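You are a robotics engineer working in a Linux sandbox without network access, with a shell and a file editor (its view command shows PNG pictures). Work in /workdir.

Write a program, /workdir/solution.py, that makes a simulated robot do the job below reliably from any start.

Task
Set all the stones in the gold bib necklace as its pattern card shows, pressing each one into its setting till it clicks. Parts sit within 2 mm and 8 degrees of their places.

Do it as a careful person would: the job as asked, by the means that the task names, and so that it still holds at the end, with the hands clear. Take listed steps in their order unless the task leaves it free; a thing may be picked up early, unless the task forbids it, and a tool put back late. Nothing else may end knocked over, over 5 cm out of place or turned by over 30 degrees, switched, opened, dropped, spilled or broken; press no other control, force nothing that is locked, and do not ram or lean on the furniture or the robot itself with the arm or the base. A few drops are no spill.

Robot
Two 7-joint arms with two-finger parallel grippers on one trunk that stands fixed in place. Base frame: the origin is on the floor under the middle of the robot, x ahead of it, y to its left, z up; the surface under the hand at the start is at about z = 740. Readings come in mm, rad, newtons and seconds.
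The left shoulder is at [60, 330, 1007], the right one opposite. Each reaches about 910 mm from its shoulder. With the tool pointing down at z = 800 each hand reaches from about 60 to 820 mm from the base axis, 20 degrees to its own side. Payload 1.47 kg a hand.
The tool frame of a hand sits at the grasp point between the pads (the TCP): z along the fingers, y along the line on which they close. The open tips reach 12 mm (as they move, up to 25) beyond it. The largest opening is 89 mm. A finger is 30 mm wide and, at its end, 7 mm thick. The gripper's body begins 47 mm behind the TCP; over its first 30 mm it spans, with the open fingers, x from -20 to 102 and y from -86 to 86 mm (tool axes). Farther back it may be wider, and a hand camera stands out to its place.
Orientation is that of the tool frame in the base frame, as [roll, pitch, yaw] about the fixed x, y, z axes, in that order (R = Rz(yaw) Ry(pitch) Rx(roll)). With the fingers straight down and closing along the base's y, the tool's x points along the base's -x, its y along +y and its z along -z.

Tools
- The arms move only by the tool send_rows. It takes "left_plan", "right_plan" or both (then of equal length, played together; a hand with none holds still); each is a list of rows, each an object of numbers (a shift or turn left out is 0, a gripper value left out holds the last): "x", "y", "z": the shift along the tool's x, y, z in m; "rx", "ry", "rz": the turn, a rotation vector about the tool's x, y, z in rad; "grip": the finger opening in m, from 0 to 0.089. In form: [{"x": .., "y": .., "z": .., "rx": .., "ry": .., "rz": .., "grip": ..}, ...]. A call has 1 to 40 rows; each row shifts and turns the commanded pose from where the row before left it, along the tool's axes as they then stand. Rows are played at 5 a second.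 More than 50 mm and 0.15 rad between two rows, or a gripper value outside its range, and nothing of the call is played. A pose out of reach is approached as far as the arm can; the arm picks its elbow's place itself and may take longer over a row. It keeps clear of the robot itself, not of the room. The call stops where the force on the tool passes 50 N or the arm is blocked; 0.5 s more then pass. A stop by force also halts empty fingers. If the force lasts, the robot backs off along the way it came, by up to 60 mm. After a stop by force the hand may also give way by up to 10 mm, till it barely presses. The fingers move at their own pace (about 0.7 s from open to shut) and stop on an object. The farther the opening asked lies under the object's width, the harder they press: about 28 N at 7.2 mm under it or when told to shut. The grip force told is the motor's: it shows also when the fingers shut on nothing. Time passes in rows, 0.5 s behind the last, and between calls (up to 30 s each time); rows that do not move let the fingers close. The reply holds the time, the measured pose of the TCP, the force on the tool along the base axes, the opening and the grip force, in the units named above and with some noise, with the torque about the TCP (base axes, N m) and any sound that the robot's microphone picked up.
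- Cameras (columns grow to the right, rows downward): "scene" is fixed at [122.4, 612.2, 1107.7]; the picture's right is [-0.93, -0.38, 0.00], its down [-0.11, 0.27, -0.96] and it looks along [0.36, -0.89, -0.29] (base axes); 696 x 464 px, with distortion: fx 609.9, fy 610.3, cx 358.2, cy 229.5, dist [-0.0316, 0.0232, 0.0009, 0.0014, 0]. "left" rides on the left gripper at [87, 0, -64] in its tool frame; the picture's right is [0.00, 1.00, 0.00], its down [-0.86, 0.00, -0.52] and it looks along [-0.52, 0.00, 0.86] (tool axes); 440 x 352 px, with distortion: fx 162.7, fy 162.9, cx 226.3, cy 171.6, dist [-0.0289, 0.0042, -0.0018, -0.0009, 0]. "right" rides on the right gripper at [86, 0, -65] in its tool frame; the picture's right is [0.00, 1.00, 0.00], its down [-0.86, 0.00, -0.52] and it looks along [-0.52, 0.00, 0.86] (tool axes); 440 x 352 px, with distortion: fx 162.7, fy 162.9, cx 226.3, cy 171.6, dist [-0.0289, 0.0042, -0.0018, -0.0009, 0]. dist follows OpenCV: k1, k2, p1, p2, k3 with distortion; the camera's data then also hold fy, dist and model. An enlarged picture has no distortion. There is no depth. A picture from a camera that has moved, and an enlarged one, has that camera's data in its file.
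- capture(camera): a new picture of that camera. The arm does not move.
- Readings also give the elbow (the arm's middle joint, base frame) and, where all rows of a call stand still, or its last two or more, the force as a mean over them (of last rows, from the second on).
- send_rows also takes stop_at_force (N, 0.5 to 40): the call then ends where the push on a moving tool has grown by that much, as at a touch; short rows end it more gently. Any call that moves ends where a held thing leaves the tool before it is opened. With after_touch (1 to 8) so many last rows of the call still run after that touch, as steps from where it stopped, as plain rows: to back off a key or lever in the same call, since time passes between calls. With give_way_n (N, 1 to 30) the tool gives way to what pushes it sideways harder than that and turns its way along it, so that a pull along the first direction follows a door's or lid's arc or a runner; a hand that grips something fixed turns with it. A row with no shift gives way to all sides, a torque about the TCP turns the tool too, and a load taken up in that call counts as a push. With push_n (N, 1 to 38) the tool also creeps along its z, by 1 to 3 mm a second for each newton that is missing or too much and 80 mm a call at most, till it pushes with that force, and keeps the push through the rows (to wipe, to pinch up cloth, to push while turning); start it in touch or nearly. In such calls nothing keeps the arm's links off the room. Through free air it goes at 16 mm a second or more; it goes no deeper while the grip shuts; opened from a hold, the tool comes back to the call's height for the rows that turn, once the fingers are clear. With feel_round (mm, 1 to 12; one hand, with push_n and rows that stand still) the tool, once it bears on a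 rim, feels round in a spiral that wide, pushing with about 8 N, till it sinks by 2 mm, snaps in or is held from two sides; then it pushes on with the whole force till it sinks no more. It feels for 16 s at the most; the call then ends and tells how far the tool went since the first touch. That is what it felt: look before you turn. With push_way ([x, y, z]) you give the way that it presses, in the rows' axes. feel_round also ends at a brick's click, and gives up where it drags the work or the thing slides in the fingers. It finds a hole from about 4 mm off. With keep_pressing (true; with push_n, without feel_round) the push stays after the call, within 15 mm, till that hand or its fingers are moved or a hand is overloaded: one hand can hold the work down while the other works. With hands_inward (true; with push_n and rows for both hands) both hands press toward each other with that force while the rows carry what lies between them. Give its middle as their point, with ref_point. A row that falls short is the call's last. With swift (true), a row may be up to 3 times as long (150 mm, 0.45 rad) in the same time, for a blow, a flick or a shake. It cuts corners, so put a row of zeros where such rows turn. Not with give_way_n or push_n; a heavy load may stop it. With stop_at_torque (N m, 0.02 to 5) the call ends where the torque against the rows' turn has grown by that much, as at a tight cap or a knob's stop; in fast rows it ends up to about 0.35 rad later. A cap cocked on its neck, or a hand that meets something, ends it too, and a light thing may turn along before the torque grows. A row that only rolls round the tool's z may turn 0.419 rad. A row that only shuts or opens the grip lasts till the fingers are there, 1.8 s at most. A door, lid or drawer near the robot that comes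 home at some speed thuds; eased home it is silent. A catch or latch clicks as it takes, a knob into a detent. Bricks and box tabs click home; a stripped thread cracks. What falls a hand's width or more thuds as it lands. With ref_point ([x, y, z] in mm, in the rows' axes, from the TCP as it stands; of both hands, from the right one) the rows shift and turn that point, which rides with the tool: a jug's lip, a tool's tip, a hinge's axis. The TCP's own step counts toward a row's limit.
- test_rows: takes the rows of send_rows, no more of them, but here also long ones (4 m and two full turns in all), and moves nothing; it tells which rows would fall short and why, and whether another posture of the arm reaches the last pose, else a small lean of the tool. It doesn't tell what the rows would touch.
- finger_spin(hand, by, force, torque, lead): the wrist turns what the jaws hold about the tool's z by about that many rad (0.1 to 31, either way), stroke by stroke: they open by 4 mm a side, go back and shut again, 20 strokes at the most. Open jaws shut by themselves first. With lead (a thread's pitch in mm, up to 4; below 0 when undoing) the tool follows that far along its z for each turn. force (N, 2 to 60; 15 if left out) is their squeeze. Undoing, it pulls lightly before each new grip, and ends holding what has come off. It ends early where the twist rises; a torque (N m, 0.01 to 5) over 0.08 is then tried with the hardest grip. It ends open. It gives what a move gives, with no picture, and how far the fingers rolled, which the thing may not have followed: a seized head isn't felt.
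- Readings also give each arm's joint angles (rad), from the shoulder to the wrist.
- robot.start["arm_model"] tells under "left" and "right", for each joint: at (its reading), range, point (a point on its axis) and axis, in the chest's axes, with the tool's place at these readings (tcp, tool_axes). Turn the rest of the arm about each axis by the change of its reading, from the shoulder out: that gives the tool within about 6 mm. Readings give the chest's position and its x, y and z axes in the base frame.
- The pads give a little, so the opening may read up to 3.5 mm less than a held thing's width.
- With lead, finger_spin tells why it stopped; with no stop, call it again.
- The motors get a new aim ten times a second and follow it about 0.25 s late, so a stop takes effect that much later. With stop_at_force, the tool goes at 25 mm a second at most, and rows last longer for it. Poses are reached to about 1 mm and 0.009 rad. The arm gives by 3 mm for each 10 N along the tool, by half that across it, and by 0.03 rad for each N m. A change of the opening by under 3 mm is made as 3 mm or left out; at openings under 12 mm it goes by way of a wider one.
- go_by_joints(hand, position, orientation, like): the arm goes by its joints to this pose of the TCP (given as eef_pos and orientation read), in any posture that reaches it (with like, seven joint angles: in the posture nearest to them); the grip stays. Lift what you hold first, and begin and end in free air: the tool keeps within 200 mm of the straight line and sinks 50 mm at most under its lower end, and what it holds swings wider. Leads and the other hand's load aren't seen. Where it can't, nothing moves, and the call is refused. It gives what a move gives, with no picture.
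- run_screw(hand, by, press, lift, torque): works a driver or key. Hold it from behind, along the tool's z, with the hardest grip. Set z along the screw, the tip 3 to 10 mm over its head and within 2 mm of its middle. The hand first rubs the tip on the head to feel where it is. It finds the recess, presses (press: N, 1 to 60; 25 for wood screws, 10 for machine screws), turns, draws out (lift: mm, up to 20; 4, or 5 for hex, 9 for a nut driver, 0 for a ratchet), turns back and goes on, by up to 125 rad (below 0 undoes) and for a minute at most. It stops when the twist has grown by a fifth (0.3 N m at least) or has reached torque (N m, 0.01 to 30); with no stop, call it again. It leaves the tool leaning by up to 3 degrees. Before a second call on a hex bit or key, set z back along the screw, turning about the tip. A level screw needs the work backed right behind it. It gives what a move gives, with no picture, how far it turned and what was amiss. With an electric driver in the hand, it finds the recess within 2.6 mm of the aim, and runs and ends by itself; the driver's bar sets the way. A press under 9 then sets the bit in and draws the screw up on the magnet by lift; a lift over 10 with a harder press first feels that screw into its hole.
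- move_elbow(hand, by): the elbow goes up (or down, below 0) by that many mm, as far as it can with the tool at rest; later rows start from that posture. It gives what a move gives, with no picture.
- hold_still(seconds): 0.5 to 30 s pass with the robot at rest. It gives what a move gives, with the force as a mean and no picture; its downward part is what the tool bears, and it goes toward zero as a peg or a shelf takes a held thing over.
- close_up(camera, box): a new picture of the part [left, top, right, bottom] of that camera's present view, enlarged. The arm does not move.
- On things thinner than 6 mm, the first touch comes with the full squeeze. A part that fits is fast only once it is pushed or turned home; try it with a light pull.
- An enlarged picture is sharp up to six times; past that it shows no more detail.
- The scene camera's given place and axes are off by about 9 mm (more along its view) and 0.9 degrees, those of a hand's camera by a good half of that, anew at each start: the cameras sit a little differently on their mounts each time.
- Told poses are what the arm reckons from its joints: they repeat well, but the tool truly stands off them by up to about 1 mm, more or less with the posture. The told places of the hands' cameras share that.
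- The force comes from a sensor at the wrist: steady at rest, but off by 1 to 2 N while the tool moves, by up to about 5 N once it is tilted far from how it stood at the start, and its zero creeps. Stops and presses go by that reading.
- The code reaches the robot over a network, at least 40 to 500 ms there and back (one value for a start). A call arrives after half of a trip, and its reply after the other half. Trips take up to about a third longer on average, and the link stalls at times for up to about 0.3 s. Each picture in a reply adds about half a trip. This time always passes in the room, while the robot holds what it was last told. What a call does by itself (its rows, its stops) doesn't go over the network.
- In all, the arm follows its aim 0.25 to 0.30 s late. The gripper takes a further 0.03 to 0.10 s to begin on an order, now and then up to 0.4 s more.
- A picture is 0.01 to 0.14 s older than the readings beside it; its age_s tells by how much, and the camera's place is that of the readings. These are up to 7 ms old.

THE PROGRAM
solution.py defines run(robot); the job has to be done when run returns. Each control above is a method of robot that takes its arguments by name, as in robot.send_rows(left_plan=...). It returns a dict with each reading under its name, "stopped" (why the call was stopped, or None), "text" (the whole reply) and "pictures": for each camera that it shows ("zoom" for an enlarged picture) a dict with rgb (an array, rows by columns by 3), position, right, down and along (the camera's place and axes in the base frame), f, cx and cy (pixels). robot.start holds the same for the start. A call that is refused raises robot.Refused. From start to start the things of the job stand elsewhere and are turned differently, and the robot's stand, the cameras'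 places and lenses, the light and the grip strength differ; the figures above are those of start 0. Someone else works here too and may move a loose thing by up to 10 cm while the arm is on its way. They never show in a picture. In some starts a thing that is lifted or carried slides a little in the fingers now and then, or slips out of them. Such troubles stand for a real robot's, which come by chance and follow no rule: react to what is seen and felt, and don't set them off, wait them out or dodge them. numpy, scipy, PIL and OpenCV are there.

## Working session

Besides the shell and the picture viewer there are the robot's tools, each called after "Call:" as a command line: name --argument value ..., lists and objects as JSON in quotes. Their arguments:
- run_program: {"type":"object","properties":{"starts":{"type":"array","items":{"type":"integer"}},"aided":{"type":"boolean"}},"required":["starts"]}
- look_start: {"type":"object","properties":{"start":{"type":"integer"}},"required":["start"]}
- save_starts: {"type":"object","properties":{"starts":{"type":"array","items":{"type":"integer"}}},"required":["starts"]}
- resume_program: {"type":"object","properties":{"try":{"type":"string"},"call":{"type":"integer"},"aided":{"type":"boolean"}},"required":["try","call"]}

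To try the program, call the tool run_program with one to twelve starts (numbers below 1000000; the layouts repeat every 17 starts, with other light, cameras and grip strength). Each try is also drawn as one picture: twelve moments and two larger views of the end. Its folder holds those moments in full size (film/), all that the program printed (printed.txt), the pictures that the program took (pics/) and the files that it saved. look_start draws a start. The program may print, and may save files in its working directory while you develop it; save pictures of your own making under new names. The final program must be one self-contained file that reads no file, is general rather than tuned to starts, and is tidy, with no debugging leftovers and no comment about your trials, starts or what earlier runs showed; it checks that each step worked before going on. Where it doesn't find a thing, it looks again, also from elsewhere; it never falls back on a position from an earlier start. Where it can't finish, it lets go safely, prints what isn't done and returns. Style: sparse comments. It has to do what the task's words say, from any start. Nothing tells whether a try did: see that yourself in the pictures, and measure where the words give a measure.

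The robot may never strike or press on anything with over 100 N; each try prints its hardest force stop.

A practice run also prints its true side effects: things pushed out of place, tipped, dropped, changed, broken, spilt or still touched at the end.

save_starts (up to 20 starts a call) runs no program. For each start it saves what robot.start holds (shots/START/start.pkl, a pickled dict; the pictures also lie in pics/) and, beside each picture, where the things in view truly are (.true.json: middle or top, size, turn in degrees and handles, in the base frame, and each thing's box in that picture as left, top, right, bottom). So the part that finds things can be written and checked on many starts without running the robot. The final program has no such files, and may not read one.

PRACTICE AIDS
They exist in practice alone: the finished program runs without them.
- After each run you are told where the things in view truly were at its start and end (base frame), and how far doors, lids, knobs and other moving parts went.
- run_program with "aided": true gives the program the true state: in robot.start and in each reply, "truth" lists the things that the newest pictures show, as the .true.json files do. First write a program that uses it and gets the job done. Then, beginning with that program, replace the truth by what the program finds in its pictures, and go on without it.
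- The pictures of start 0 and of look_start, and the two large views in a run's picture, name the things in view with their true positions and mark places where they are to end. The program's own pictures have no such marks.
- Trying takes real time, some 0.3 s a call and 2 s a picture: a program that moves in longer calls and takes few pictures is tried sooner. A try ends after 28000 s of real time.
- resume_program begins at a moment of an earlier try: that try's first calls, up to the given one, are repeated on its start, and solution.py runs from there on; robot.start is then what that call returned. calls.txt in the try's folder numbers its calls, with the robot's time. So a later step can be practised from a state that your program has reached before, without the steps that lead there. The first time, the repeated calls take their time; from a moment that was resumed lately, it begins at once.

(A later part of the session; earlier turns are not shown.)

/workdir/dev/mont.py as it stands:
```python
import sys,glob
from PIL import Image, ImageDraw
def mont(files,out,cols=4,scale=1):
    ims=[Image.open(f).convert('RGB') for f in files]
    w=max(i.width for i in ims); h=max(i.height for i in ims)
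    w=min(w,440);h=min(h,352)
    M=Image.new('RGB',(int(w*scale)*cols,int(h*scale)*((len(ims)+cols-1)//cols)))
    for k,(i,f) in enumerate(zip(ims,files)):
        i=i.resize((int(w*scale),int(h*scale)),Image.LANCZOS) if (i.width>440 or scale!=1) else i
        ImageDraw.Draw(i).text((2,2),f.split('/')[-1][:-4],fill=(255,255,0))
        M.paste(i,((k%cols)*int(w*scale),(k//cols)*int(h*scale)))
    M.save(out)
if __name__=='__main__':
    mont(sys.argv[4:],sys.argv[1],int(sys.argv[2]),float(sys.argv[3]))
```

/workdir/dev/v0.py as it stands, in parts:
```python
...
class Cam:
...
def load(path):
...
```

View /workdir/start0/pics/000_scene.png

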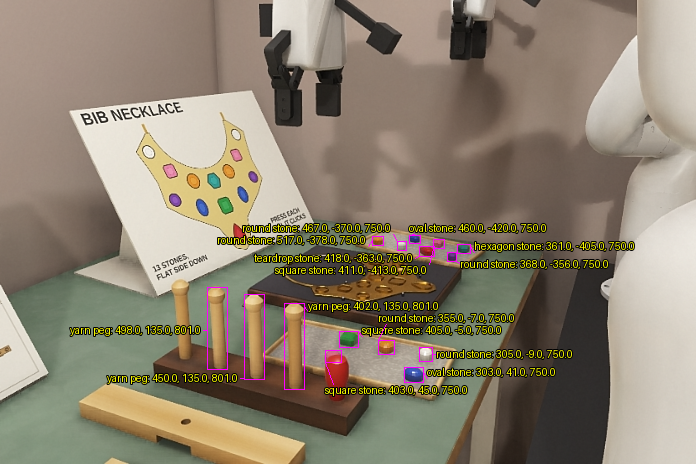

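View /workdir/start0/pics/000_right.png

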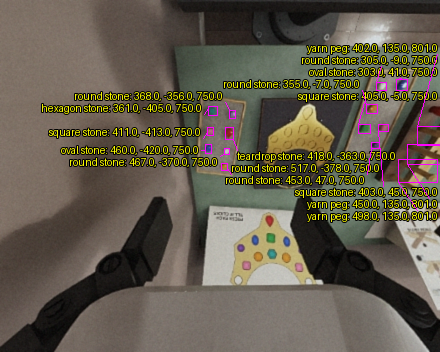

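```bash
cd /workdir; python3 - <<'E'
import pickle,json,numpy as np
for s in range(17):
    S=pickle.load(open(f'shots/{s}/start.pkl','rb'))
    T={}
    for c in ('scene','left','right'):
        j=json.load(open(f'shots/{s}/pics/000_{c}.true.json'))
        if s==0 and c=='scene': print(str(j)[:1200])
        L=j if isinstance(j,list) else j.get('things',j)
        for t in L:
            key=(t['name'],tuple(t.get('middle',t.get('top',[]))))
            T[key]=t
    print(s,'R',S['right_eef_pos'],np.round(S['right_orientation'][2],2),S['right_joint angles'],'L',S['left_eef_pos'],S['chest position'])
    print('   ',' '.join(f"{k[0].split()[0][:4]}({k[1][0]:.0f},{k[1][1]:.0f})" for k in T if 'stone' in k[0] or 'neck' in k[0] or 'peg' in k[0]))
print(S['arm_model']['right']); print(S.keys())
E
```

```text
{'time_s': 0.0, 'things': [{'name': 'teardrop stone', 'centre': [418.0, -363.0, 750.0], 'size': [20.0, 28.0, 12.0], 'yaw': -98.0, 'tilt': 0, 'foot_top_z': [744.0, 756.0], 'box': [419, 246, 434, 256]}, {'name': 'square stone', 'centre': [405.0, -5.0, 750.0], 'size': [20.0, 20.0, 12.0], 'yaw': -88.0, 'tilt': 0, 'foot_top_z': [744.0, 756.0], 'box': [339, 331, 358, 347]}, {'name': 'hexagon stone', 'centre': [361.0, -405.0, 750.0], 'size': [22.0, 19.0, 12.0], 'yaw': -98.0, 'tilt': 0, 'foot_top_z': [744.0, 756.0], 'box': [457, 244, 470, 253]}, {'name': 'oval stone', 'centre': [303.0, 41.0, 750.0], 'size': [16.0, 22.0, 12.0], 'yaw': -88.0, 'tilt': 0, 'foot_top_z': [744.0, 756.0], 'box': [404, 367, 423, 382]}, {'name': 'oval stone', 'centre': [460.0, -420.0, 750.0], 'size': [16.0, 22.0, 12.0], 'yaw': -98.0, 'tilt': 0, 'foot_top_z': [744.0, 756.0], 'box': [409, 235, 420, 243]}, {'name': 'round stone', 'centre': [355.0, -7.0, 750.0], 'size': [19.0, 19.0, 12.0], 'yaw': -88.0, 'tilt':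 0, 'foot_top_z': [744.0, 756.0], 'box': [378, 340, 394, 354]}, {'name': 'round stone', 'centre': [517.0, -378.0, 750.0], 'size': [19.0, 19.0, 12.0], 'yaw': -98.0, 'tilt': 0, 'foot_top_z': [744.0, 756.0], 'box': [
0 R [365.2, -367.0, 1093.0] -3.14 [-1.009, -0.74, 0.574, 2.18, 0.375, 1.614, 2.594] L [463.3, -14.8, 1030.4] [0.1, 0.1, 1006.9]Traceback (most recent call last):
  File "<stdin>", line 13, in <module>
  File "<stdin>", line 13, in <genexpr>
IndexError: tuple index out of range
```

```bash
cd /workdir; cat runs/007_start13/printed.txt | cut -c1-220 | head -120; ls runs/007_start13/pics
```

```text
r  [ 566. -431.  830.] err [ 0.2 -0.4 -0.2] [0.0016 0.002  0.0016] None [0.1, 0.0, 0.4] 24.0 0.0 2.7 3.049 []
r  [ 566. -431.  800.] err [-0.8 -0.2  0.3] [0.0016 0.002  0.0016] None [-0.1, -0.1, 0.1] 24.0 0.0 4.0 3.067 []
r  [ 566. -431.  775.] err [ 0.2 -0.5  0.9] [0.0016 0.     0.0016] None [0.0, 0.0, -0.2] 24.0 0.1 5.1 3.058 []
r touch [ 566. -431.  765.] err [ 0.4 -0.3  4.9] [-0.0006  0.002   0.0016] stopped in row 9 (right hand): the force on the tool changed by as much as was asked; the commanded pose now lies on the row's line, as far along
r  [ 566.  -431.   774.2] err [-0.6  0.7  0.1] [0.0016 0.002  0.0016] None [0.1, 0.0, -0.1] 24.0 0.1 8.8 3.005 []
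r fine [ 566.5 -431.6  774.2] err [-0.08  0.26  0.3 ] [0.0016 0.     0.0016] None [0.0, 0.0, -0.3] 24.0 0.0 9.8 3.005 []
r fine [ 566.2 -431.3  774.2] err [0.14 0.12 0.2 ] [0.0016 0.002  0.0016] None [0.1, -0.1, -0.1] 24.0 0.1 10.7 3.005 []
r  [ 566.2 -431.3  774.2] err [0.14 0.12 0.2 ] [ 0.0026  0.002  -0.0066] None [0.1, -0.1, 0.0] 15.9 19.0 12.6 3.012 []
r  [ 566.  -431.   809.9] err [-0.5  0.  -0.1] [ 0.0026 -0.     -0.0066] None [0.1, 0.0, -0.2] 15.9 19.5 14.4 2.998 []
r  [ 640.8 -300.7  809.9] err [-0.31  0.05  0.4 ] [-0.0016 -0.003   0.0016] None [0.0, 0.0, -0.1] 15.9 19.5 16.9 3.06 []
r  [ 640.8 -300.7  798.2] err [-0.51  0.15  0.3 ] [-0.0016 -0.003   0.0016] None [0.1, -0.1, 0.1] 15.9 18.8 18.2 3.054 []
r fine [ 641.2 -300.8  798.2] err [-0.22 -0.02  0.4 ] [-0.0016 -0.003   0.0036] None [0.1, -0.1, 0.2] 15.9 18.8 19.1 3.039 []
r press [ 641.2 -300.8  797.2] err [-0.12 -0.42  0.2 ] [-0.0016 -0.003   0.0016] None [0.0, 0.0, 0.0] 15.9 18.9 20.6 3.039 []
r press [ 641.2 -300.8  796.2] err [-0.12 -0.42  0.1 ] [-0.0016 -0.003   0.0016] None [0.1, -0.2, 0.0] 15.9 18.2 21.9 3.037 []
r press [ 641.2 -300.8  795.2] err [-0.02 -0.42  0.3 ] [-0.0016 -0.003   0.0016] None [0.0, -0.2, 0.0] 15.9 19.3 23.2 3.037 []
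r press [ 641.2 -300.8  794.2] err [-0.22 -0.42  0.6 ] [-0.0016 -0.003   0.0016] None [0.1, -0.2, 0.7] 15.9 19.0 24.6 3.037 []
r press [ 641.2 -300.8  793.2] err [-0.22 -0.42  1.5 ] [-0.0016 -0.003   0.0016] None [-0.3, -0.3, 2.6] 15.9 18.7 25.9 3.037 []
r press [ 641.2 -300.8  792.2] err [-0.22 -0.42  2.5 ] [-0.0016 -0.003   0.0016] None [-1.4, -0.4, 4.4] 15.9 18.6 27.2 3.037 []
r press [ 641.2 -300.8  791.2] err [-0.02 -0.32  3.5 ] [-0.0016 -0.005   0.0016] None [-2.1, -0.1, 5.9] 15.9 19.4 28.5 3.037 []
r press [ 641.2 -300.8  790.2] err [ 0.28 -0.32  4.5 ] [-0.0016 -0.005   0.0016] None [-2.6, -0.2, 7.4] 15.9 18.8 29.8 3.037 []
r press [ 641.2 -300.8  789.2] err [ 0.88 -0.22  5.3 ] [-0.0016 -0.007   0.0016] None [-3.0, -0.9, 8.8] 15.9 19.1 31.1 3.039 []
r press [ 641.2 -300.8  788.2] err [ 0.78 -0.22  6.3 ] [-0.0016 -0.009   0.0016] None [-2.5, -0.3, 9.8] 15.9 19.2 32.5 3.035 []
r press [ 641.2 -300.8  787.2] err [ 1.28 -0.12  7.3 ] [-0.0016 -0.009   0.0016] None [-3.1, -0.2, 11.3] 15.9 18.2 33.8 3.035 []
r press [ 641.2 -300.8  786.2] err [ 1.28 -0.12  8.3 ] [-0.0004 -0.009   0.0016] None [-4.5, 0.1, 13.4] 15.9 18.7 35.1 3.021 []
r press [ 641.2 -300.8  785.2] err [ 1.28 -0.12  9.2 ] [-0.0004 -0.009   0.0016] None [-5.4, 0.1, 15.1] 15.9 19.2 36.4 3.021 []
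r press [ 641.2 -300.8  784.2] err [ 1.28 -0.12 10.4 ] [-0.0004 -0.01    0.0016] None [-5.8, -0.1, 16.6] 15.9 19.1 37.7 3.021 []
r press [ 641.2 -300.8  783.2] err [ 1.68 -0.12 11.1 ] [-0.0004 -0.01   -0.0006] None [-6.4, 0.0, 17.7] 15.9 18.6 39.1 3.021 []
r press [ 641.2 -300.8  782.2] err [ 1.68 -0.12 12.1 ] [-0.0004 -0.01   -0.0006] None [-6.3, -0.1, 17.5] 15.9 18.6 40.4 3.021 []
r press [ 641.2 -300.8  781.2] err [ 2.18 -0.22 12.1 ] [-0.0004 -0.01   -0.0006] None [-6.9, 0.0, 18.4] 15.9 19.2 41.7 3.021 []
r press [ 641.2 -300.8  780.2] err [ 2.28 -0.32 12.9 ] [ 0.0016 -0.01   -0.0006] None [-5.2, 0.0, 18.7] 15.9 19.4 43.0 3.019 []
r press [ 641.2 -300.8  779.2] err [ 2.28 -0.32 13.3 ] [ 0.0016 -0.01   -0.0006] None [-6.2, -0.1, 20.6] 15.9 19.5 44.3 3.019 []
r ease [ 643.5 -301.1  792.5] err [-0.2 -0.2  0.2] [-0.0004 -0.      0.0004] None [0.0, -0.1, 0.8] 15.9 19.0 45.9 3.021 []
r open [ 643.5 -301.1  792.5] err [-0.2 -0.2  0.2] [-0.0004 -0.002   0.0004] None [0.1, -0.1, -0.1] 19.7 0.0 47.4 3.021 []
r  [ 640.8 -300.7  814.9] err [-0.01 -0.45  0.5 ] [-0.0004 -0.002   0.0004] None [0.0, -0.2, 0.0] 19.7 0.0 48.7 3.032 []
r  [ 640.8 -300.7  830. ] err [-0.71 -0.45  1.  ] [-0.0004 -0.002   0.0004] None [0.3, -0.1, -0.1] 19.7 0.1 49.8 3.039 []
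r  [ 616. -431.  830.] err [-1.2  0.  -0.1] [ 0.0016 -0.002   0.0016] None [-0.1, -0.1, 0.1] 26.7 0.2 51.5 2.787 []
r  [ 616. -431.  800.] err [-0.7 -0.6 -0.2] [-0.0004 -0.002   0.0004] None [0.1, -0.2, 0.1] 26.7 0.0 52.9 2.77 []
r  [ 616. -431.  775.] err [-0.8 -0.2 -0.3] [-0.0004 -0.      0.0016] None [0.2, -0.1, -0.2] 26.7 0.0 54.1 2.754 []
r touch [ 616. -431.  765.] err [-0.3 -0.4  4.9] [-0.0004 -0.002   0.0004] stopped in row 8 (right hand): the force on the tool changed by as much as was asked; the commanded pose now lies on the row's line, as far along
r  [ 616.  -431.   774.2] err [-0.1 -0.4 -0.2] [-0.0004 -0.002   0.0004] None [0.1, -0.2, -0.1] 26.7 0.1 57.6 2.752 []
r fine [ 616.1 -430.7  774.2] err [-0.28 -0.72 -0.3 ] [-0.0004 -0.002   0.0004] None [0.1, -0.1, -0.1] 26.7 0.0 58.5 2.752 []
r fine [ 616.2 -430.4  774.2] err [-0.64  0.46 -0.3 ] [-0.0004 -0.002   0.0004] None [0.2, -0.2, -0.2] 26.7 0.0 59.4 2.756 []
r fine [ 616.6 -431.2  774.2] err [-0.66 -0.26 -0.5 ] [-0.0004 -0.002   0.0004] None [0.2, -0.2, 0.0] 26.7 0.1 60.3 2.752 []
r fine [ 616.6 -430.8  774.2] err [-0.04  0.14 -0.1 ] [-0.0004 -0.002   0.0004] None [0.1, -0.3, -0.1] 26.7 0.0 61.2 2.754 []
r  [ 616.6 -430.8  774.2] err [-0.04  0.14 -0.2 ] [-0.0004 -0.002   0.0004] None [0.1, -0.2, 0.0] 18.9 19.2 63.2 2.754 []
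r  [ 616.  -431.   809.9] err [ 0.1 -0.4  0.1] [-0.0004 -0.002   0.0004] None [0.2, -0.1, -0.1] 18.9 19.7 65.0 2.773 []
r  [ 594.7 -256.1  809.9] err [0.78 0.04 0.8 ] [ 0.0016 -0.     -0.0016] None [0.1, -0.1, 0.1] 18.9 19.0 67.5 3.06 []
r  [ 594.7 -256.1  798.2] err [ 0.38 -0.66  0.5 ] [ 0.0016 -0.     -0.0016] None [0.2, -0.1, 0.2] 18.9 18.9 68.9 3.049 []
r fine [ 594.4 -255.6  798.2] err [-0.11 -0.19  0.6 ] [ 0.0016 -0.     -0.0016] None [0.2, -0.2, 0.1] 18.9 19.2 69.8 3.051 []
r fine [ 594.7 -255.9  798.2] err [-0.35 -0.02  0.6 ] [ 0.0016 -0.     -0.0016] None [0.2, -0.3, 0.2] 18.9 19.0 70.7 3.049 []
r touch [ 594.7 -255.9  789.2] err [ 0.05 -0.42  6.8 ] [ 0.0016 -0.     -0.0016] stopped in row 5 (right hand): the force on the tool changed by as much as was asked; the commanded pose now lies on the row's line, as far
r push [ 594.8 -256.3  796. ] err [ 2.4  0.1 -3.5] [ 0.002 -0.004 -0.002] None [-10.5, -1.3, 24.5] 18.9 19.4 75.6 3.04 []
r ease [ 597.2 -256.2  792.5] err [0. 0. 0.] [0. 0. 0.] None [-10.5, -1.3, 24.5] 18.9 20.0 77.1 3.04 []
r open [ 597.2 -256.2  792.5] err [0.  0.  0.1] [0. 0. 0.] None [0.1, -0.1, 0.0] 22.7 0.0 79.5 3.042 []
r  [ 594.7 -256.1  814.9] err [ -2.42  -0.36 -12.8 ] [-0.    -0.001  0.   ] None [0.5, -0.1, 0.1] 22.7 0.0 80.8 3.053 []
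r  [ 594.7 -256.1  830. ] err [ -2.12  -0.06 -13.4 ] [-0.002 -0.001  0.002] None [0.2, -0.2, 0.0] 22.7 0.1 81.9 3.065 []
r  [ 466. -430.  830.] err [ -1.8   0.1 -12.7] [-0.0016  0.     -0.0016] None [0.4, -0.1, 0.0] 22.7 0.1 84.2 2.815 []
r  [ 466. -430.  800.] err [ -1.8  -0.7 -12.5] [-0.0036  0.002  -0.0016] None [0.3, -0.3, 0.1] 22.7 0.1 85.6 2.726 []
r  [ 466. -430.  775.] err [-2.  -0.1 -5.1] [-0.0016  0.003  -0.0016] stopped in row 1 (right hand): the force on the tool passed its limit at 50 N (the readings are from after the stop); the commanded pose is now the me
r touch [ 464.  -430.1  759.9] err [ 0.   0.1 10. ] [ 0.     0.002 -0.002] stopped in row 2 (right hand): the force on the tool changed by as much as was asked; the commanded pose now lies on the row's line, as far along
r  [ 466.  -430.   774.2] err [-0.5 -0.2  0.1] [-0.0036  0.003   0.0056] None [0.2, -0.4, -0.1] 22.7 0.0 89.4 2.679 ['stops so far: 1, the hardest at 50 N']
r fine [ 466.4 -429.8  774.2] err [0.   0.64 0.2 ] [-0.0036  0.003   0.0056] None [0.2, -0.2, 0.0] 22.7 0.1 90.3 2.681 ['stops so far: 1, the hardest at 50 N']
r fine [ 466.1 -430.5  774.2] err [-0.68 -0.02  0.1 ] [-0.0036  0.003   0.0056] None [0.2, -0.2, -0.1] 22.7 0.0 91.2 2.679 ['stops so far: 1, the hardest at 50 N']
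r fine [ 466.6 -430.1  774.2] err [0.64 0.18 0.1 ] [-0.0036  0.003   0.0056] None [0.2, -0.3, -0.1] 22.7 0.0 92.1 2.677 ['stops so far: 1, the hardest at 50 N']
r fine [ 465.6 -430.2  774.2] err [-0.4   0.16  0.  ] [-0.0036  0.003   0.0056] None [0.3, -0.3, 0.0] 22.7 0.1 93.0 2.679 ['stops so far: 1, the hardest at 50 N']
r  [ 465.6 -430.2  774.2] err [-0.2   0.16  0.1 ] [-0.0036  0.003   0.0056] None [0.4, -0.2, 0.1] 15.9 19.7 94.9 2.679 ['stops so far: 1, the hardest at 50 N']
r  [ 466.  -430.   809.9] err [-0.3  0.   0.1] [-0.0036  0.003   0.0056] None [0.2, -0.3, -0.3] 15.9 20.1 96.7 2.784 ['stops so far: 1, the hardest at 50 N']
r  [ 578.8 -295.5  809.9] err [-0.59  0.82 -0.5 ] [0.0036 0.     0.0056] None [0.0, -0.2, 0.1] 15.9 20.1 99.2 2.981 ['stops so far: 1, the hardest at 50 N']
r  [ 578.8 -295.5  798.2] err [-0.59  0.32 -0.8 ] [0.0016 0.     0.0036] None [0.2, -0.1, 0.0] 15.9 20.0 100.5 2.967 ['stops so far: 1, the hardest at 50 N']
r fine [ 579.3 -295.8  798.2] err [-0.46 -0.03 -0.8 ] [ 0.0036 -0.002   0.0036] None [0.2, -0.2, 0.1] 15.9 19.5 101.4 2.965 ['stops so far: 1, the hardest at 50 N']
r touch [ 579.3 -295.8  789.2] err [-0.26 -0.13  5.6 ] [0.0016 0.     0.0036] stopped in row 5 (right hand): the force on the tool changed by as much as was asked; the commanded pose now lies on the row's line, as far al
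r open [ 579.  -295.9  794.8] err [0. 0. 0.] [0. 0. 0.] None [0.2, -0.1, 0.0] 19.7 0.2 104.9 2.962 ['stops so far: 1, the hardest at 50 N']
r  [ 578.8 -295.5  805.9] err [-0.29  1.02 -0.5 ] [ 0.002 -0.002  0.002] None [0.4, -0.2, 0.1] 19.7 0.2 106.0 2.976 ['stops so far: 1, the hardest at 50 N']
r  [ 578.8 -295.5  805.9] err [-0.39  0.82 -0.4 ] [ 0.    -0.002  0.002] None [0.2, -0.4, -0.1] 0.0 23.1 107.7 2.976 ['stops so far: 1, the hardest at 50 N']
r press [ 578.8 -295.5  803.9] err [-0.59  0.72 -0.7 ] [0. 0. 0.] None [0.1, -0.4, -0.1] 0.0 22.3 109.0 2.974 ['stops so far: 1, the hardest at 50 N']
r press [ 578.8 -295.5  802.9] err [-0.39  0.42 -0.7 ] [ 0.    -0.     0.002] None [0.0, -0.3, 0.0] 0.0 23.2 110.3 2.972 ['stops so far: 1, the hardest at 50 N']
r press [ 578.8 -295.5  801.9] err [-0.39  0.52 -0.4 ] [ 0.    -0.002  0.   ] None [0.1, -0.3, 0.8] 0.0 22.6 111.7 2.972 ['stops so far: 1, the hardest at 50 N']
r press [ 578.8 -295.5  800.9] err [-0.19  0.52  0.5 ] [ 0.    -0.002  0.002] None [0.0, -0.4, 2.6] 0.0 21.6 113.0 2.972 ['stops so far: 1, the hardest at 50 N']
r press [ 578.8 -295.5  799.9] err [0.01 0.52 1.4 ] [ 0.    -0.002  0.   ] None [-0.5, -0.3, 4.5] 0.0 22.0 114.3 2.971 ['stops so far: 1, the hardest at 50 N']
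r press [ 578.8 -295.5  798.9] err [0.21 0.62 2.6 ] [ 0.002 -0.002  0.   ] None [-2.3, -0.2, 6.7] 0.0 21.6 115.6 2.971 ['stops so far: 1, the hardest at 50 N']
r press [ 578.8 -295.5  797.9] err [0.31 0.62 3.5 ] [ 0.002 -0.002  0.   ] None [-3.3, -0.3, 8.7] 0.0 21.6 116.9 2.971 ['stops so far: 1, the hardest at 50 N']
r press [ 578.8 -295.5  796.9] err [0.61 0.62 4.5 ] [ 0.002 -0.002  0.   ] None [-3.9, -0.4, 10.6] 0.0 22.7 118.3 2.971 ['stops so far: 1, the hardest at 50 N']
r press [ 578.8 -295.5  795.9] err [0.51 0.52 5.4 ] [ 0.002 -0.003  0.002] None [-4.0, 0.4, 12.1] 0.0 21.8 119.6 2.967 ['stops so far: 1, the hardest at 50 N']
r press [ 578.8 -295.5  794.9] err [0.51 0.52 6.4 ] [ 0.002 -0.003  0.002] None [-3.9, 0.4, 12.2] 0.0 22.1 120.9 2.967 ['stops so far: 1, the hardest at 50 N']
r press [ 578.8 -295.5  793.9] err [0.51 0.52 7.4 ] [ 0.003 -0.003  0.002] None [-4.9, 0.4, 14.1] 0.0 22.4 122.2 2.967 ['stops so far: 1, the hardest at 50 N']
r press [ 578.8 -295.5  792.9] err [0.61 0.52 8.3 ] [ 0.003 -0.003  0.002] None [-6.0, 0.5, 16.0] 0.0 22.2 123.5 2.967 ['stops so far: 1, the hardest at 50 N']
r press [ 578.8 -295.5  791.9] err [0.71 0.72 9.3 ] [-0.0022 -0.002  -0.    ] None [-6.8, 0.4, 17.9] 0.0 21.7 124.8 2.972 ['stops so far: 1, the hardest at 50 N']
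r press [ 578.8 -295.5  790.9] err [ 0.71  0.72 10.2 ] [-0.0022 -0.004  -0.    ] None [-6.6, -0.6, 19.4] 0.0 22.4 126.1 2.974 ['stops so far: 1, the hardest at 50 N']
r press [ 578.8 -295.5  789.9] err [ 0.41  0.62 10.2 ] [-0.0022 -0.004  -0.    ] None [-8.3, -0.4, 21.1] 0.0 21.6 127.5 2.972 ['heard: snap', 'stops so far: 1, the hardest at 50 N']
r press [ 578.8 -295.5  788.9] err [ 0.41  0.52 11.3 ] [-0.0022 -0.002  -0.    ] None [-9.2, 0.3, 22.1] 0.0 21.8 128.8 2.971 ['stops so far: 1, the hardest at 50 N']
r press [ 578.8 -295.5  787.9] err [ 0.41  0.52 12.2 ] [ 0.    -0.002  0.   ] None [-10.2, 0.5, 24.1] 0.0 21.9 130.1 2.971 ['stops so far: 1, the hardest at 50 N']
r press [ 578.8 -295.5  786.9] err [ 0.41  0.52 13.2 ] [ 0.    -0.002  0.   ] None [-11.1, 0.3, 26.1] 0.0 22.5 131.4 2.971 ['stops so far: 1, the hardest at 50 N']
r press [ 578.8 -295.5  785.9] err [ 0.41  0.52 14.2 ] [ 0.    -0.004  0.   ] None [-12.2, 0.3, 28.1] 0.0 22.1 132.7 2.971 ['stops so far: 1, the hardest at 50 N']
r press [ 578.8 -295.5  784.9] err [ 0.51  0.52 15.2 ] [ 0.    -0.004  0.   ] None [-13.3, 0.5, 30.1] 0.0 21.5 134.0 2.969 ['stops so far: 1, the hardest at 50 N']
r press [ 578.8 -295.5  783.9] err [ 0.51  0.42 16.1 ] [ 0.    -0.004  0.   ] None [-14.4, 0.3, 32.2] 0.0 21.9 135.3 2.969 ['stops so far: 1, the hardest at 50 N']
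r ease [ 579.3 -295.1  800. ] err [-0.1  0.1  0.4] [-0.0032 -0.      0.    ] None [0.0, -0.3, 1.1] 0.0 21.4 136.9 2.976 ['stops so far: 1, the hardest at 50 N']
r  [ 578.8 -295.5  814.9] err [-0.19  0.92  0.1 ] [-0.0032 -0.      0.    ] None [0.3, -0.3, -0.2] 0.0 23.3 138.2 2.991 ['stops so far: 1, the hardest at 50 N']
r  [ 578.8 -295.5  830. ] err [-0.29  0.52 -0.7 ] [-0.0032 -0.      0.    ] None [0.1, 0.0, -0.3] 0.0 22.7 139.3 3.005 ['stops so far: 1, the hardest at 50 N']
000_left.json
000_left.png
000_right.json
000_right.png
000_scene.json
000_scene.png
003_zoom.json
003_zoom.png
011_zoom.json
011_zoom.png
013_zoom.json
013_zoom.png
015_zoom.json
015_zoom.png
020_zoom.json
020_zoom.png
045_zoom.json
045_zoom.png
050_zoom.json
050_zoom.png
054_zoom.json
054_zoom.png
064_zoom.json
064_zoom.png
066_zoom.json
066_zoom.png
069_zoom.json
069_zoom.png
075_zoom.json
075_zoom.png
077_zoom.json
077_zoom.png
079_zoom.json
079_zoom.png
084_zoom.json
084_zoom.png
089_zoom.json
089_zoom.png
098_zoom.json
098_zoom.png
101_zoom.json
101_zoom.png
103_zoom.json
103_zoom.png
108_zoom.json
108_zoom.png
111_zoom.json
111_zoom.png
140_zoom.json
140_zoom.png
143_zoom.json
143_zoom.png
```

```bash
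cd /workdir; python3 - <<'E'
import pickle,json,numpy as np
for s in range(17):
    S=pickle.load(open(f'shots/{s}/start.pkl','rb'))
    T={}
    for c in ('scene','left','right'):
        j=json.load(open(f'shots/{s}/pics/000_{c}.true.json'))
        for t in j['things']:
            key=(t['name'],tuple(t.get('centre',t.get('top',[0,0,0]))))
            T[key]=t
    print(s,'R',S['right_eef_pos'],np.round(S['right_orientation'][2],2),S['right_joint angles'],'L',S['left_eef_pos'])
    print('   ',' '.join(f"{k[0].split()[0][:3]}({k[1][0]:.0f},{k[1][1]:.0f})" for k in T if 'stone' in k[0] or 'neck' in k[0] or 'peg' in k[0]))
print(S['arm_model']['right']); print(S.keys())
E
```

```text
0 R [365.2, -367.0, 1093.0] -3.14 [-1.009, -0.74, 0.574, 2.18, 0.375, 1.614, 2.594] L [463.3, -14.8, 1030.4]
    tea(418,-363) squ(405,-5) hex(361,-405) ova(303,41) ova(460,-420) rou(355,-7) rou(517,-378) rou(368,-356) rou(453,47) squ(403,45) squ(411,-413) rou(467,-370) rou(305,-9) yar(450,135) yar(498,135) yar(402,135)
1 R [398.7, -235.3, 1064.0] -3.14 [0.349, -0.433, -0.061, 2.18, -0.026, 1.395, -2.845] L [444.1, 129.5, 1056.1]
    tea(561,-339) squ(659,-16) hex(510,-387) ova(559,34) ova(610,-390) rou(609,-16) rou(661,-342) rou(511,-337) rou(709,34) squ(659,34) squ(560,-389) rou(611,-340) rou(559,-16) yar(602,135) yar(650,135)
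2 R [461.6, -277.6, 1032.9] -3.14 [0.435, -0.26, -0.271, 2.11, -0.072, 1.281, -2.95] L [447.8, 115.6, 1010.0]
    tea(614,-344) squ(633,-15) hex(566,-396) ova(534,36) ova(666,-392) rou(583,-15) rou(714,-340) rou(564,-346) rou(684,35) squ(634,35) squ(616,-394) rou(664,-342) rou(533,-14) yar(602,135) yar(650,135)
3 R [445.2, -461.0, 1023.3] 3.14 [-1.246, -0.361, 0.796, 2.124, 0.267, 1.285, 2.581] L [462.5, 0.1, 1044.0]
    tea(511,-434) squ(524,-100) hex(459,-482) ova(420,-60) ova(559,-486) rou(474,-105) rou(611,-438) rou(461,-432) rou(569,-45) squ(519,-50) squ(509,-484) rou(561,-436) rou(425,-110) yar(502,35) yar(550,35)
4 R [393.2, -244.1, 1078.0] -3.14 [0.311, -0.456, -0.045, 2.157, -0.021, 1.44, -2.868] L [379.8, 94.1, 1079.6]
    tea(588,-334) squ(641,-8) hex(538,-384) ova(537,32) ova(638,-384) rou(592,-13) rou(688,-335) rou(538,-334) rou(686,47) squ(636,42) squ(588,-384) rou(638,-334) rou(542,-18) yar(602,135) yar(650,135)
5 R [451.8, -284.5, 1007.9] 3.14 [-1.141, -0.621, 1.014, 2.178, 0.529, 1.358, 2.794] L [446.9, 121.1, 1030.1]
    tea(624,-348) squ(611,1) hex(572,-396) ova(515,58) ova(672,-401) rou(561,4) rou(724,-354) rou(574,-346) rou(665,47) squ(615,50) squ(622,-398) rou(674,-351) rou(511,8) yar(602,135) yar(650,135)
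6 R [348.4, -399.5, 1100.0] 3.14 [-0.986, -0.721, 0.478, 2.187, 0.309, 1.616, 2.541] L [462.3, -26.3, 1010.1]
    tea(619,-453) squ(596,-100) hex(563,-497) ova(494,-54) ova(663,-508) rou(546,-102) rou(718,-464) rou(569,-447) rou(644,-48) squ(594,-50) squ(613,-502) rou(668,-458) rou(496,-104) yar(602,35) yar(650,35)
7 R [476.5, -407.9, 1087.1] -3.14 [-1.079, -0.272, 0.768, 1.892, 0.19, 1.45, 2.789] L [462.6, -16.1, 1086.2]
    tea(571,-442) squ(627,-106) hex(523,-494) ova(529,-52) ova(623,-491) rou(577,-104) rou(671,-439) rou(521,-444) rou(679,-58) squ(629,-56) squ(573,-492) rou(621,-441) rou(527,-102) yar(602,35) yar(650,35)
8 R [416.5, -334.2, 1063.6] -3.14 [-1.131, -0.691, 0.799, 2.142, 0.475, 1.529, 2.658] L [459.4, 54.7, 1021.0]
    tea(489,-344) squ(539,-11) hex(431,-384) ova(439,38) ova(529,-403) rou(489,-12) rou(587,-363) rou(440,-335) rou(589,40) squ(539,39) squ(480,-393) rou(538,-353) rou(439,-12) yar(502,135) yar(550,135)
9 R [449.0, -344.6, 1093.5] -3.14 [-1.058, -0.469, 0.787, 1.97, 0.325, 1.518, 2.793] L [388.4, 50.0, 1101.9]
    tea(548,-406) squ(587,-65) hex(501,-459) ova(488,-14) ova(601,-453) rou(537,-64) rou(648,-401) rou(498,-409) rou(638,-16) squ(588,-15) squ(551,-456) rou(598,-404) rou(487,-64) yar(552,85) yar(600,85)
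10 R [506.4, -396.0, 1006.4] -3.14 [-1.112, -0.143, 0.916, 2.021, 0.12, 1.211, 2.899] L [480.7, 100.2, 1085.2]
    tea(493,-374) squ(579,-8) hex(448,-428) ova(484,50) ova(547,-420) rou(530,-4) rou(593,-366) rou(444,-378) rou(633,38) squ(583,42) squ(497,-424) rou(543,-370) rou(480,0) sto(520,-397) yar(552,135)
11 R [412.7, -288.4, 1044.9] -3.14 [-0.82, -0.604, 0.717, 2.208, 0.387, 1.424, 2.883] L [454.5, 82.4, 1045.9]
    tea(636,-362) squ(568,-4) hex(581,-407) ova(467,44) ova(681,-416) rou(518,-5) rou(735,-371) rou(586,-357) rou(617,47) squ(567,46) squ(631,-412) rou(685,-367) rou(468,-6) yar(552,135) yar(600,135)
12 R [552.1, -348.8, 1025.4] -3.14 [-1.843, -0.496, 1.531, 1.794, 0.506, 1.393, 2.723] L [384.5, 74.5, 1084.4]
    tea(595,-341) squ(666,-9) hex(539,-383) ova(571,51) ova(638,-397) rou(616,-4) rou(694,-354) rou(546,-334) rou(720,36) squ(671,41) squ(589,-390) rou(645,-347) rou(566,1) sto(617,-369) bib(666,-175)
13 R [418.4, -315.4, 1032.8] -3.14 [-0.874, -0.583, 0.719, 2.234, 0.377, 1.379, 2.822] L [462.9, -7.5, 1100.9]
    tea(516,-432) squ(593,-56) hex(466,-481) ova(487,-21) ova(566,-482) rou(543,-63) rou(616,-432) rou(466,-431) rou(635,0) squ(586,-7) squ(516,-482) rou(566,-432) rou(494,-70) yar(552,85) bib(616,-225)
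14 R [386.9, -352.9, 1095.5] -3.14 [-1.056, -0.707, 0.651, 2.122, 0.407, 1.613, 2.628] L [461.0, -36.1, 971.7]
    tea(498,-442) squ(541,-111) hex(438,-479) ova(441,-63) ova(535,-502) rou(491,-112) rou(595,-464) rou(449,-430) rou(591,-60) squ(541,-61) squ(487,-490) rou(547,-453) rou(441,-113) yar(552,35) yar(600,35)
15 R [461.5, -400.1, 996.4] -3.14 [-1.042, -0.328, 0.778, 2.187, 0.244, 1.203, 2.761] L [389.0, 44.1, 1102.5]
    tea(351,-348) squ(439,-5) hex(296,-392) ova(340,48) ova(396,-402) rou(389,-4) rou(451,-358) rou(301,-342) rou(490,44) squ(440,45) squ(346,-397) rou(401,-353) rou(339,-2) sto(373,-375) yar(402,135) yar(450,135)
16 R [380.6, -263.8, 1067.8] 3.14 [0.616, -0.548, -0.309, 2.231, -0.161, 1.44, -2.77] L [458.7, 62.1, 1023.6]
    tea(587,-432) squ(711,-44) hex(536,-482) ova(613,10) ova(636,-482) rou(661,-42) rou(687,-432) rou(537,-432) rou(763,5) squ(713,6) squ(586,-482) rou(637,-432) rou(611,-40) yar(652,85) yar(700,85)
{'at': [0.61575, -0.54803, -0.30892, 2.22983, -0.16005, 1.43937, -2.76949], 'range': [[-3.05433, 3.05433], [-2.02458, 2.05949], [-3.05433, 3.05433], [-0.05236, 3.15905], [-3.05433, 3.05433], [-1.65806, 3.10669], [-3.05433, 3.05433]], 'point': [[60.0, -330.0, 0.0], [60.0, -330.0, 0.0], [-64.6, -418.2, 250.1], [-20.5, -406.5, 276.1], [309.7, -291.4, 307.4], [309.7, -291.4, 307.4], [380.6, -263.7, 210.5]], 'axis': [[0.0, 0.0, 1.0], [-0.5776, 0.8163, 0.0], [-0.4253, -0.3009, 0.8535], [-0.3385, 0.9275, 0.1584], [0.924, 0.3594, -0.1302], [-0.3625, 0.932, 0.0004], [0.0006, 0.0007, -1.0]], 'slides': [False, False, False, False, False, False, False], 'tcp': [380.7, -263.6, 60.7], 'tool_axes': [[-1.0, 0.0011, -0.0006], [0.0011, 1.0, 0.0007], [0.0006, 0.0007, -1.0]]}
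dict_keys(['stopped', 'text', 'clock', 'left_eef_pos', 'left_orientation', 'left_contact_force', 'left_torque', 'left_gripper_width', 'left_gripper_force', 'left_joint angles', 'left_elbow', 'right_eef_pos', 'right_orientation', 'right_contact_force', 'right_torque', 'right_gripper_width', 'right_gripper_force', 'right_joint angles', 'right_elbow', 'chest position', 'chest axes', 'pictures', 'arm_model'])
```

```bash
cd /workdir; python3 dev/mont.py /tmp/m.png 4 1 runs/007_start13/pics/{003,011,013,015,020,045,054,066,069,075,077,089}_zoom.png
```

```text
(no output)
```

View /tmp/m.png

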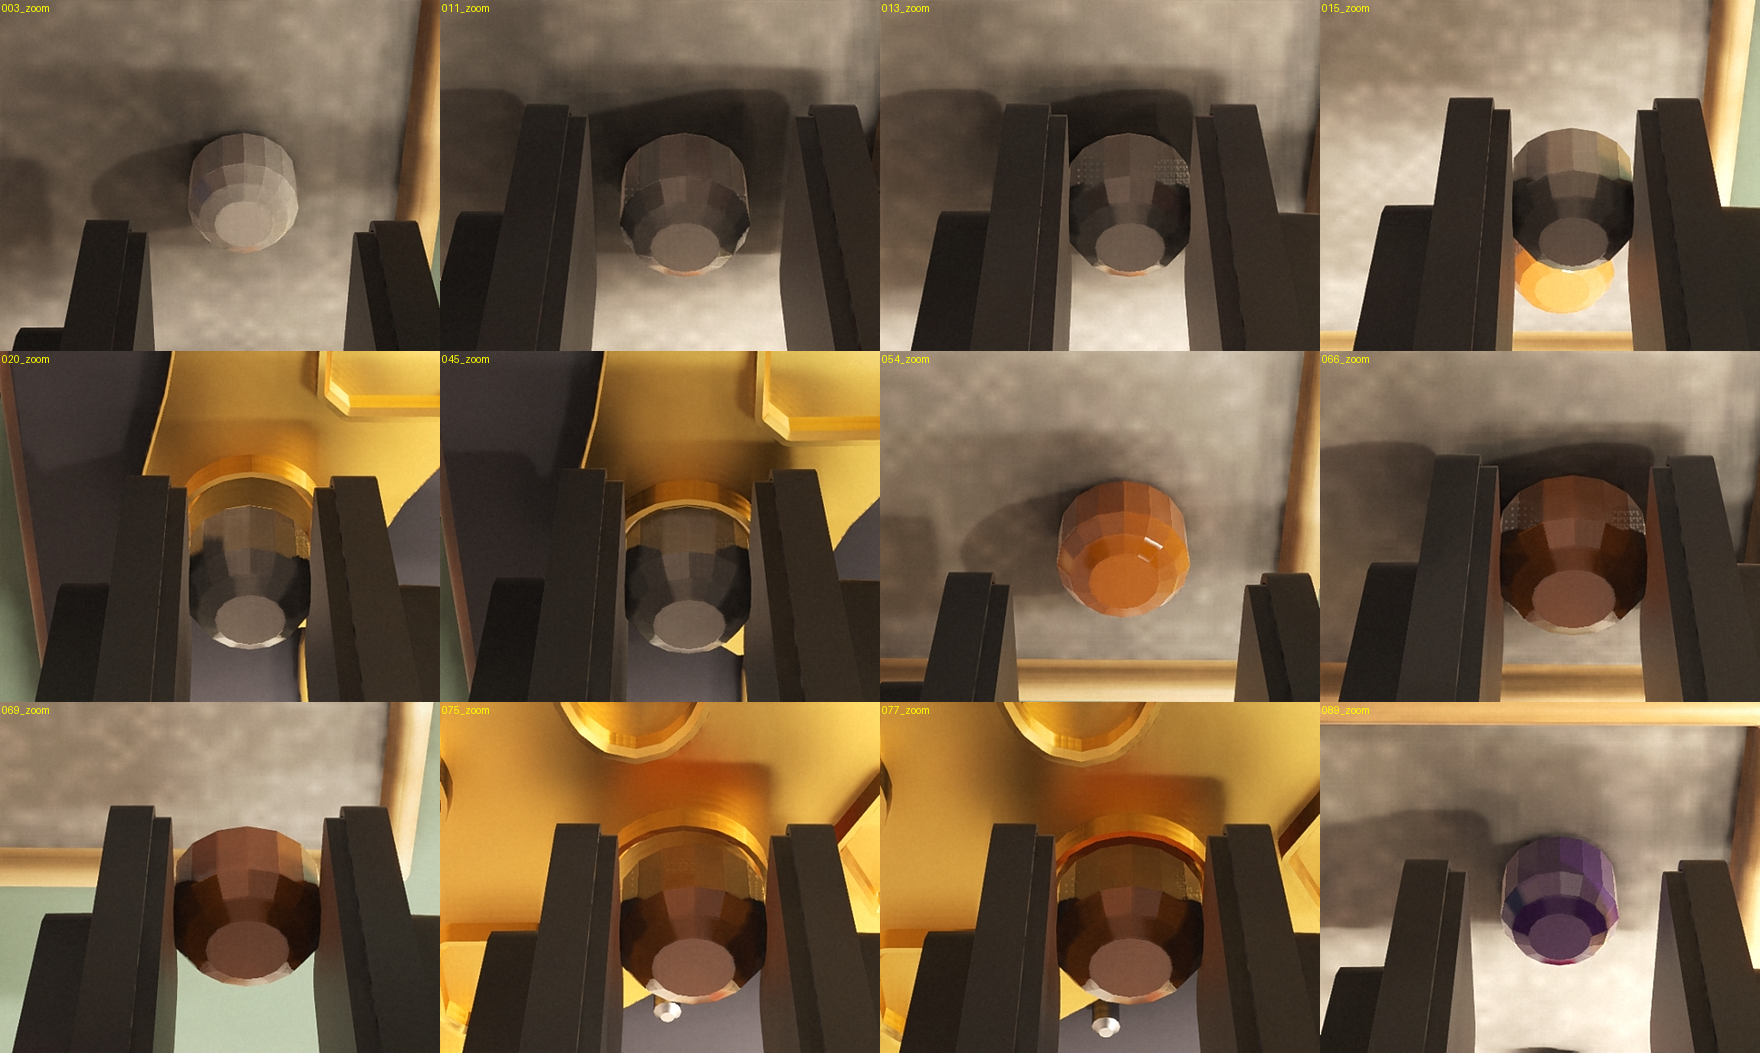

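```bash
cd /workdir; python3 - <<'E'
import sys; sys.path.insert(0,'dev')
from v0 import *
np.set_printoptions(suppress=True,precision=4,linewidth=170)
L=pickle.load(open('runs/007_start13/log.pkl','rb'))
print({k:v for k,v in L[3][2]['pictures']['zoom'].items() if k!='rgb'}, L[3][1], L[3][2].keys())
print({k:v for k,v in L[0][2]['pictures']['right'].items() if k!='rgb'})
for r in ('007_start13','004_start13'):
  C=load(f'runs/{r}/log.pkl')
  for c in C[::(2 if r[2]=='7' else 5)]:
    if c.hand!='right': continue
    p,R=c.tool
    print(c.tag[-8:], (c.pos-p-R@[86.2,0,-65]).round(2), Ro.from_matrix(R.T@c.R@Ro.from_matrix(np.array([[0,1,0],[-.8563,0,-.5165],[-.5165,0,.8563]]).T).as_matrix().T).as_rotvec())
for s in range(0,17,2):
    S=pickle.load(open(f'shots/{s}/start.pkl','rb')); c=Cam(S['pictures']['right']); R=Ro.from_euler('xyz',S['right_orientation']).as_matrix()
    print(s,(R.T@(c.pos-S['right_eef_pos'])).round(1),(R.T@c.R)[:,2],c.f,c.fy,c.cx,c.cy,c.dist)
E
```

```text
{'position': array([ 478.7, -430.8,  865.2]), 'right': array([-0.0019,  1.    ,  0.0006]), 'down': array([0.8568, 0.0012, 0.5156]), 'along': array([ 0.5156,  0.0015, -0.8568]), 'f': 961.9, 'cx': 221.5, 'cy': 77.8, 'age_s': 0.037} {'camera': 'right', 'box': [189, 159, 263, 217]} dict_keys(['stopped', 'text', '5.91 times; it has an f, cx and cy of its own', 'truth', 'pictures'])
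{'position': array([ 331.6, -314.8, 1097.5]), 'right': array([-0.0022,  1.    , -0.0014]), 'down': array([0.8555, 0.0025, 0.5178]), 'along': array([ 0.5178, -0.0001, -0.8555]), 'f': 162.7, 'cx': 226.3, 'cy': 171.6, 'fy': 162.9, 'dist': array([-0.0289,  0.0042, -0.0018, -0.0009,  0.    ]), 'model': 'radial', 'age_s': 0.044}
_up:open [-0.83  0.54 -0.37] [ 0.0009 -0.0008 -0.0001]
se_up:up [-0.4  1.  -0.4] [0.0018 0.001  0.0001]
:pressed [-0.75  0.85 -0.13] [ 0.0006 -0.0003  0.0007]
e_up:pre [-0.27  0.81 -0.13] [0.0007 0.0013 0.0001]
_up:shut [-0.47  0.91 -0.23] [0.0006 0.0014 0.0003]
_up:over [-0.4   0.67 -0.4 ] [ 0.0011 -0.0002  0.0002]
:pressed [-0.34  0.72 -0.25] [ 0.0014  0.0001 -0.0004]
e_up:pre [-0.63  0.93 -0.17] [-0.0004 -0.0006  0.0011]
_up:shut [-0.3   0.85 -0.26] [-0.0005  0.0005  0.0008]
_up:over [-0.27  0.74  0.07] [ 0.0012  0.0012 -0.0001]
:pressed [-0.34  0.81 -0.15] [0.0004 0.0016 0.0008]
_up:neck [-0.4   0.81 -0.5 ] [-0.0005 -0.0002  0.0009]
ure:full [-0.5   0.77 -0.3 ] [0.0003 0.0001 0.0011]
_up:neck [-0.5   0.77 -0.3 ] [0.0003 0.0001 0.0011]
_up:neck [-0.4   0.67 -0.7 ] [ 0.0002 -0.0001  0.0008]
_up:neck [-0.45  0.55 -0.3 ] [-0.0004 -0.0009 -0.0003]
_up:neck [-0.45  0.55 -0.3 ] [-0.0004 -0.0009 -0.0002]
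_up:neck [-0.23  0.73 -0.33] [-0.0008 -0.0001  0.0004]
_up:neck [-0.27  0.59 -0.2 ] [-0.0011 -0.0016  0.0008]
ure:full [-0.53  0.75 -0.27] [0.0001 0.0006 0.001 ]
_up:neck [-0.53  0.75 -0.27] [0.     0.0006 0.001 ]
_up:neck [-0.36  0.7  -0.43] [0.0014 0.0008 0.0002]
0 [ 85.4  -0.  -64.5] [-0.5163  0.0007  0.8564] 162.7 162.9 226.3 171.6 [-0.0289  0.0042 -0.0018 -0.0009  0.    ]
2 [ 85.6   0.3 -64.7] [-0.5164 -0.0013  0.8563] 162.7 162.9 226.3 171.6 [-0.0289  0.0042 -0.0018 -0.0009  0.    ]
4 [ 85.2  -0.1 -64.6] [-0.517  -0.0018  0.856 ] 162.7 162.9 226.3 171.6 [-0.0289  0.0042 -0.0018 -0.0009  0.    ]
6 [ 86.7  -0.7 -64.7] [-0.5187  0.0018  0.8549] 162.7 162.9 226.3 171.6 [-0.0289  0.0042 -0.0018 -0.0009  0.    ]
8 [ 86.1   0.7 -64.9] [-0.5166 -0.0021  0.8562] 162.7 162.9 226.3 171.6 [-0.0289  0.0042 -0.0018 -0.0009  0.    ]
10 [ 86.    0.9 -64.5] [-0.5161 -0.0021  0.8565] 162.7 162.9 226.3 171.6 [-0.0289  0.0042 -0.0018 -0.0009  0.    ]
12 [ 87.2   0.9 -64.9] [-0.5156 -0.0006  0.8568] 162.7 162.9 226.3 171.6 [-0.0289  0.0042 -0.0018 -0.0009  0.    ]
14 [ 86.1   1.  -64.6] [-0.518   0.0006  0.8554] 162.7 162.9 226.3 171.6 [-0.0289  0.0042 -0.0018 -0.0009  0.    ]
16 [ 85.4   0.1 -64.7] [-0.518   0.0013  0.8554] 162.7 162.9 226.3 171.6 [-0.0289  0.0042 -0.0018 -0.0009  0.    ]
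```

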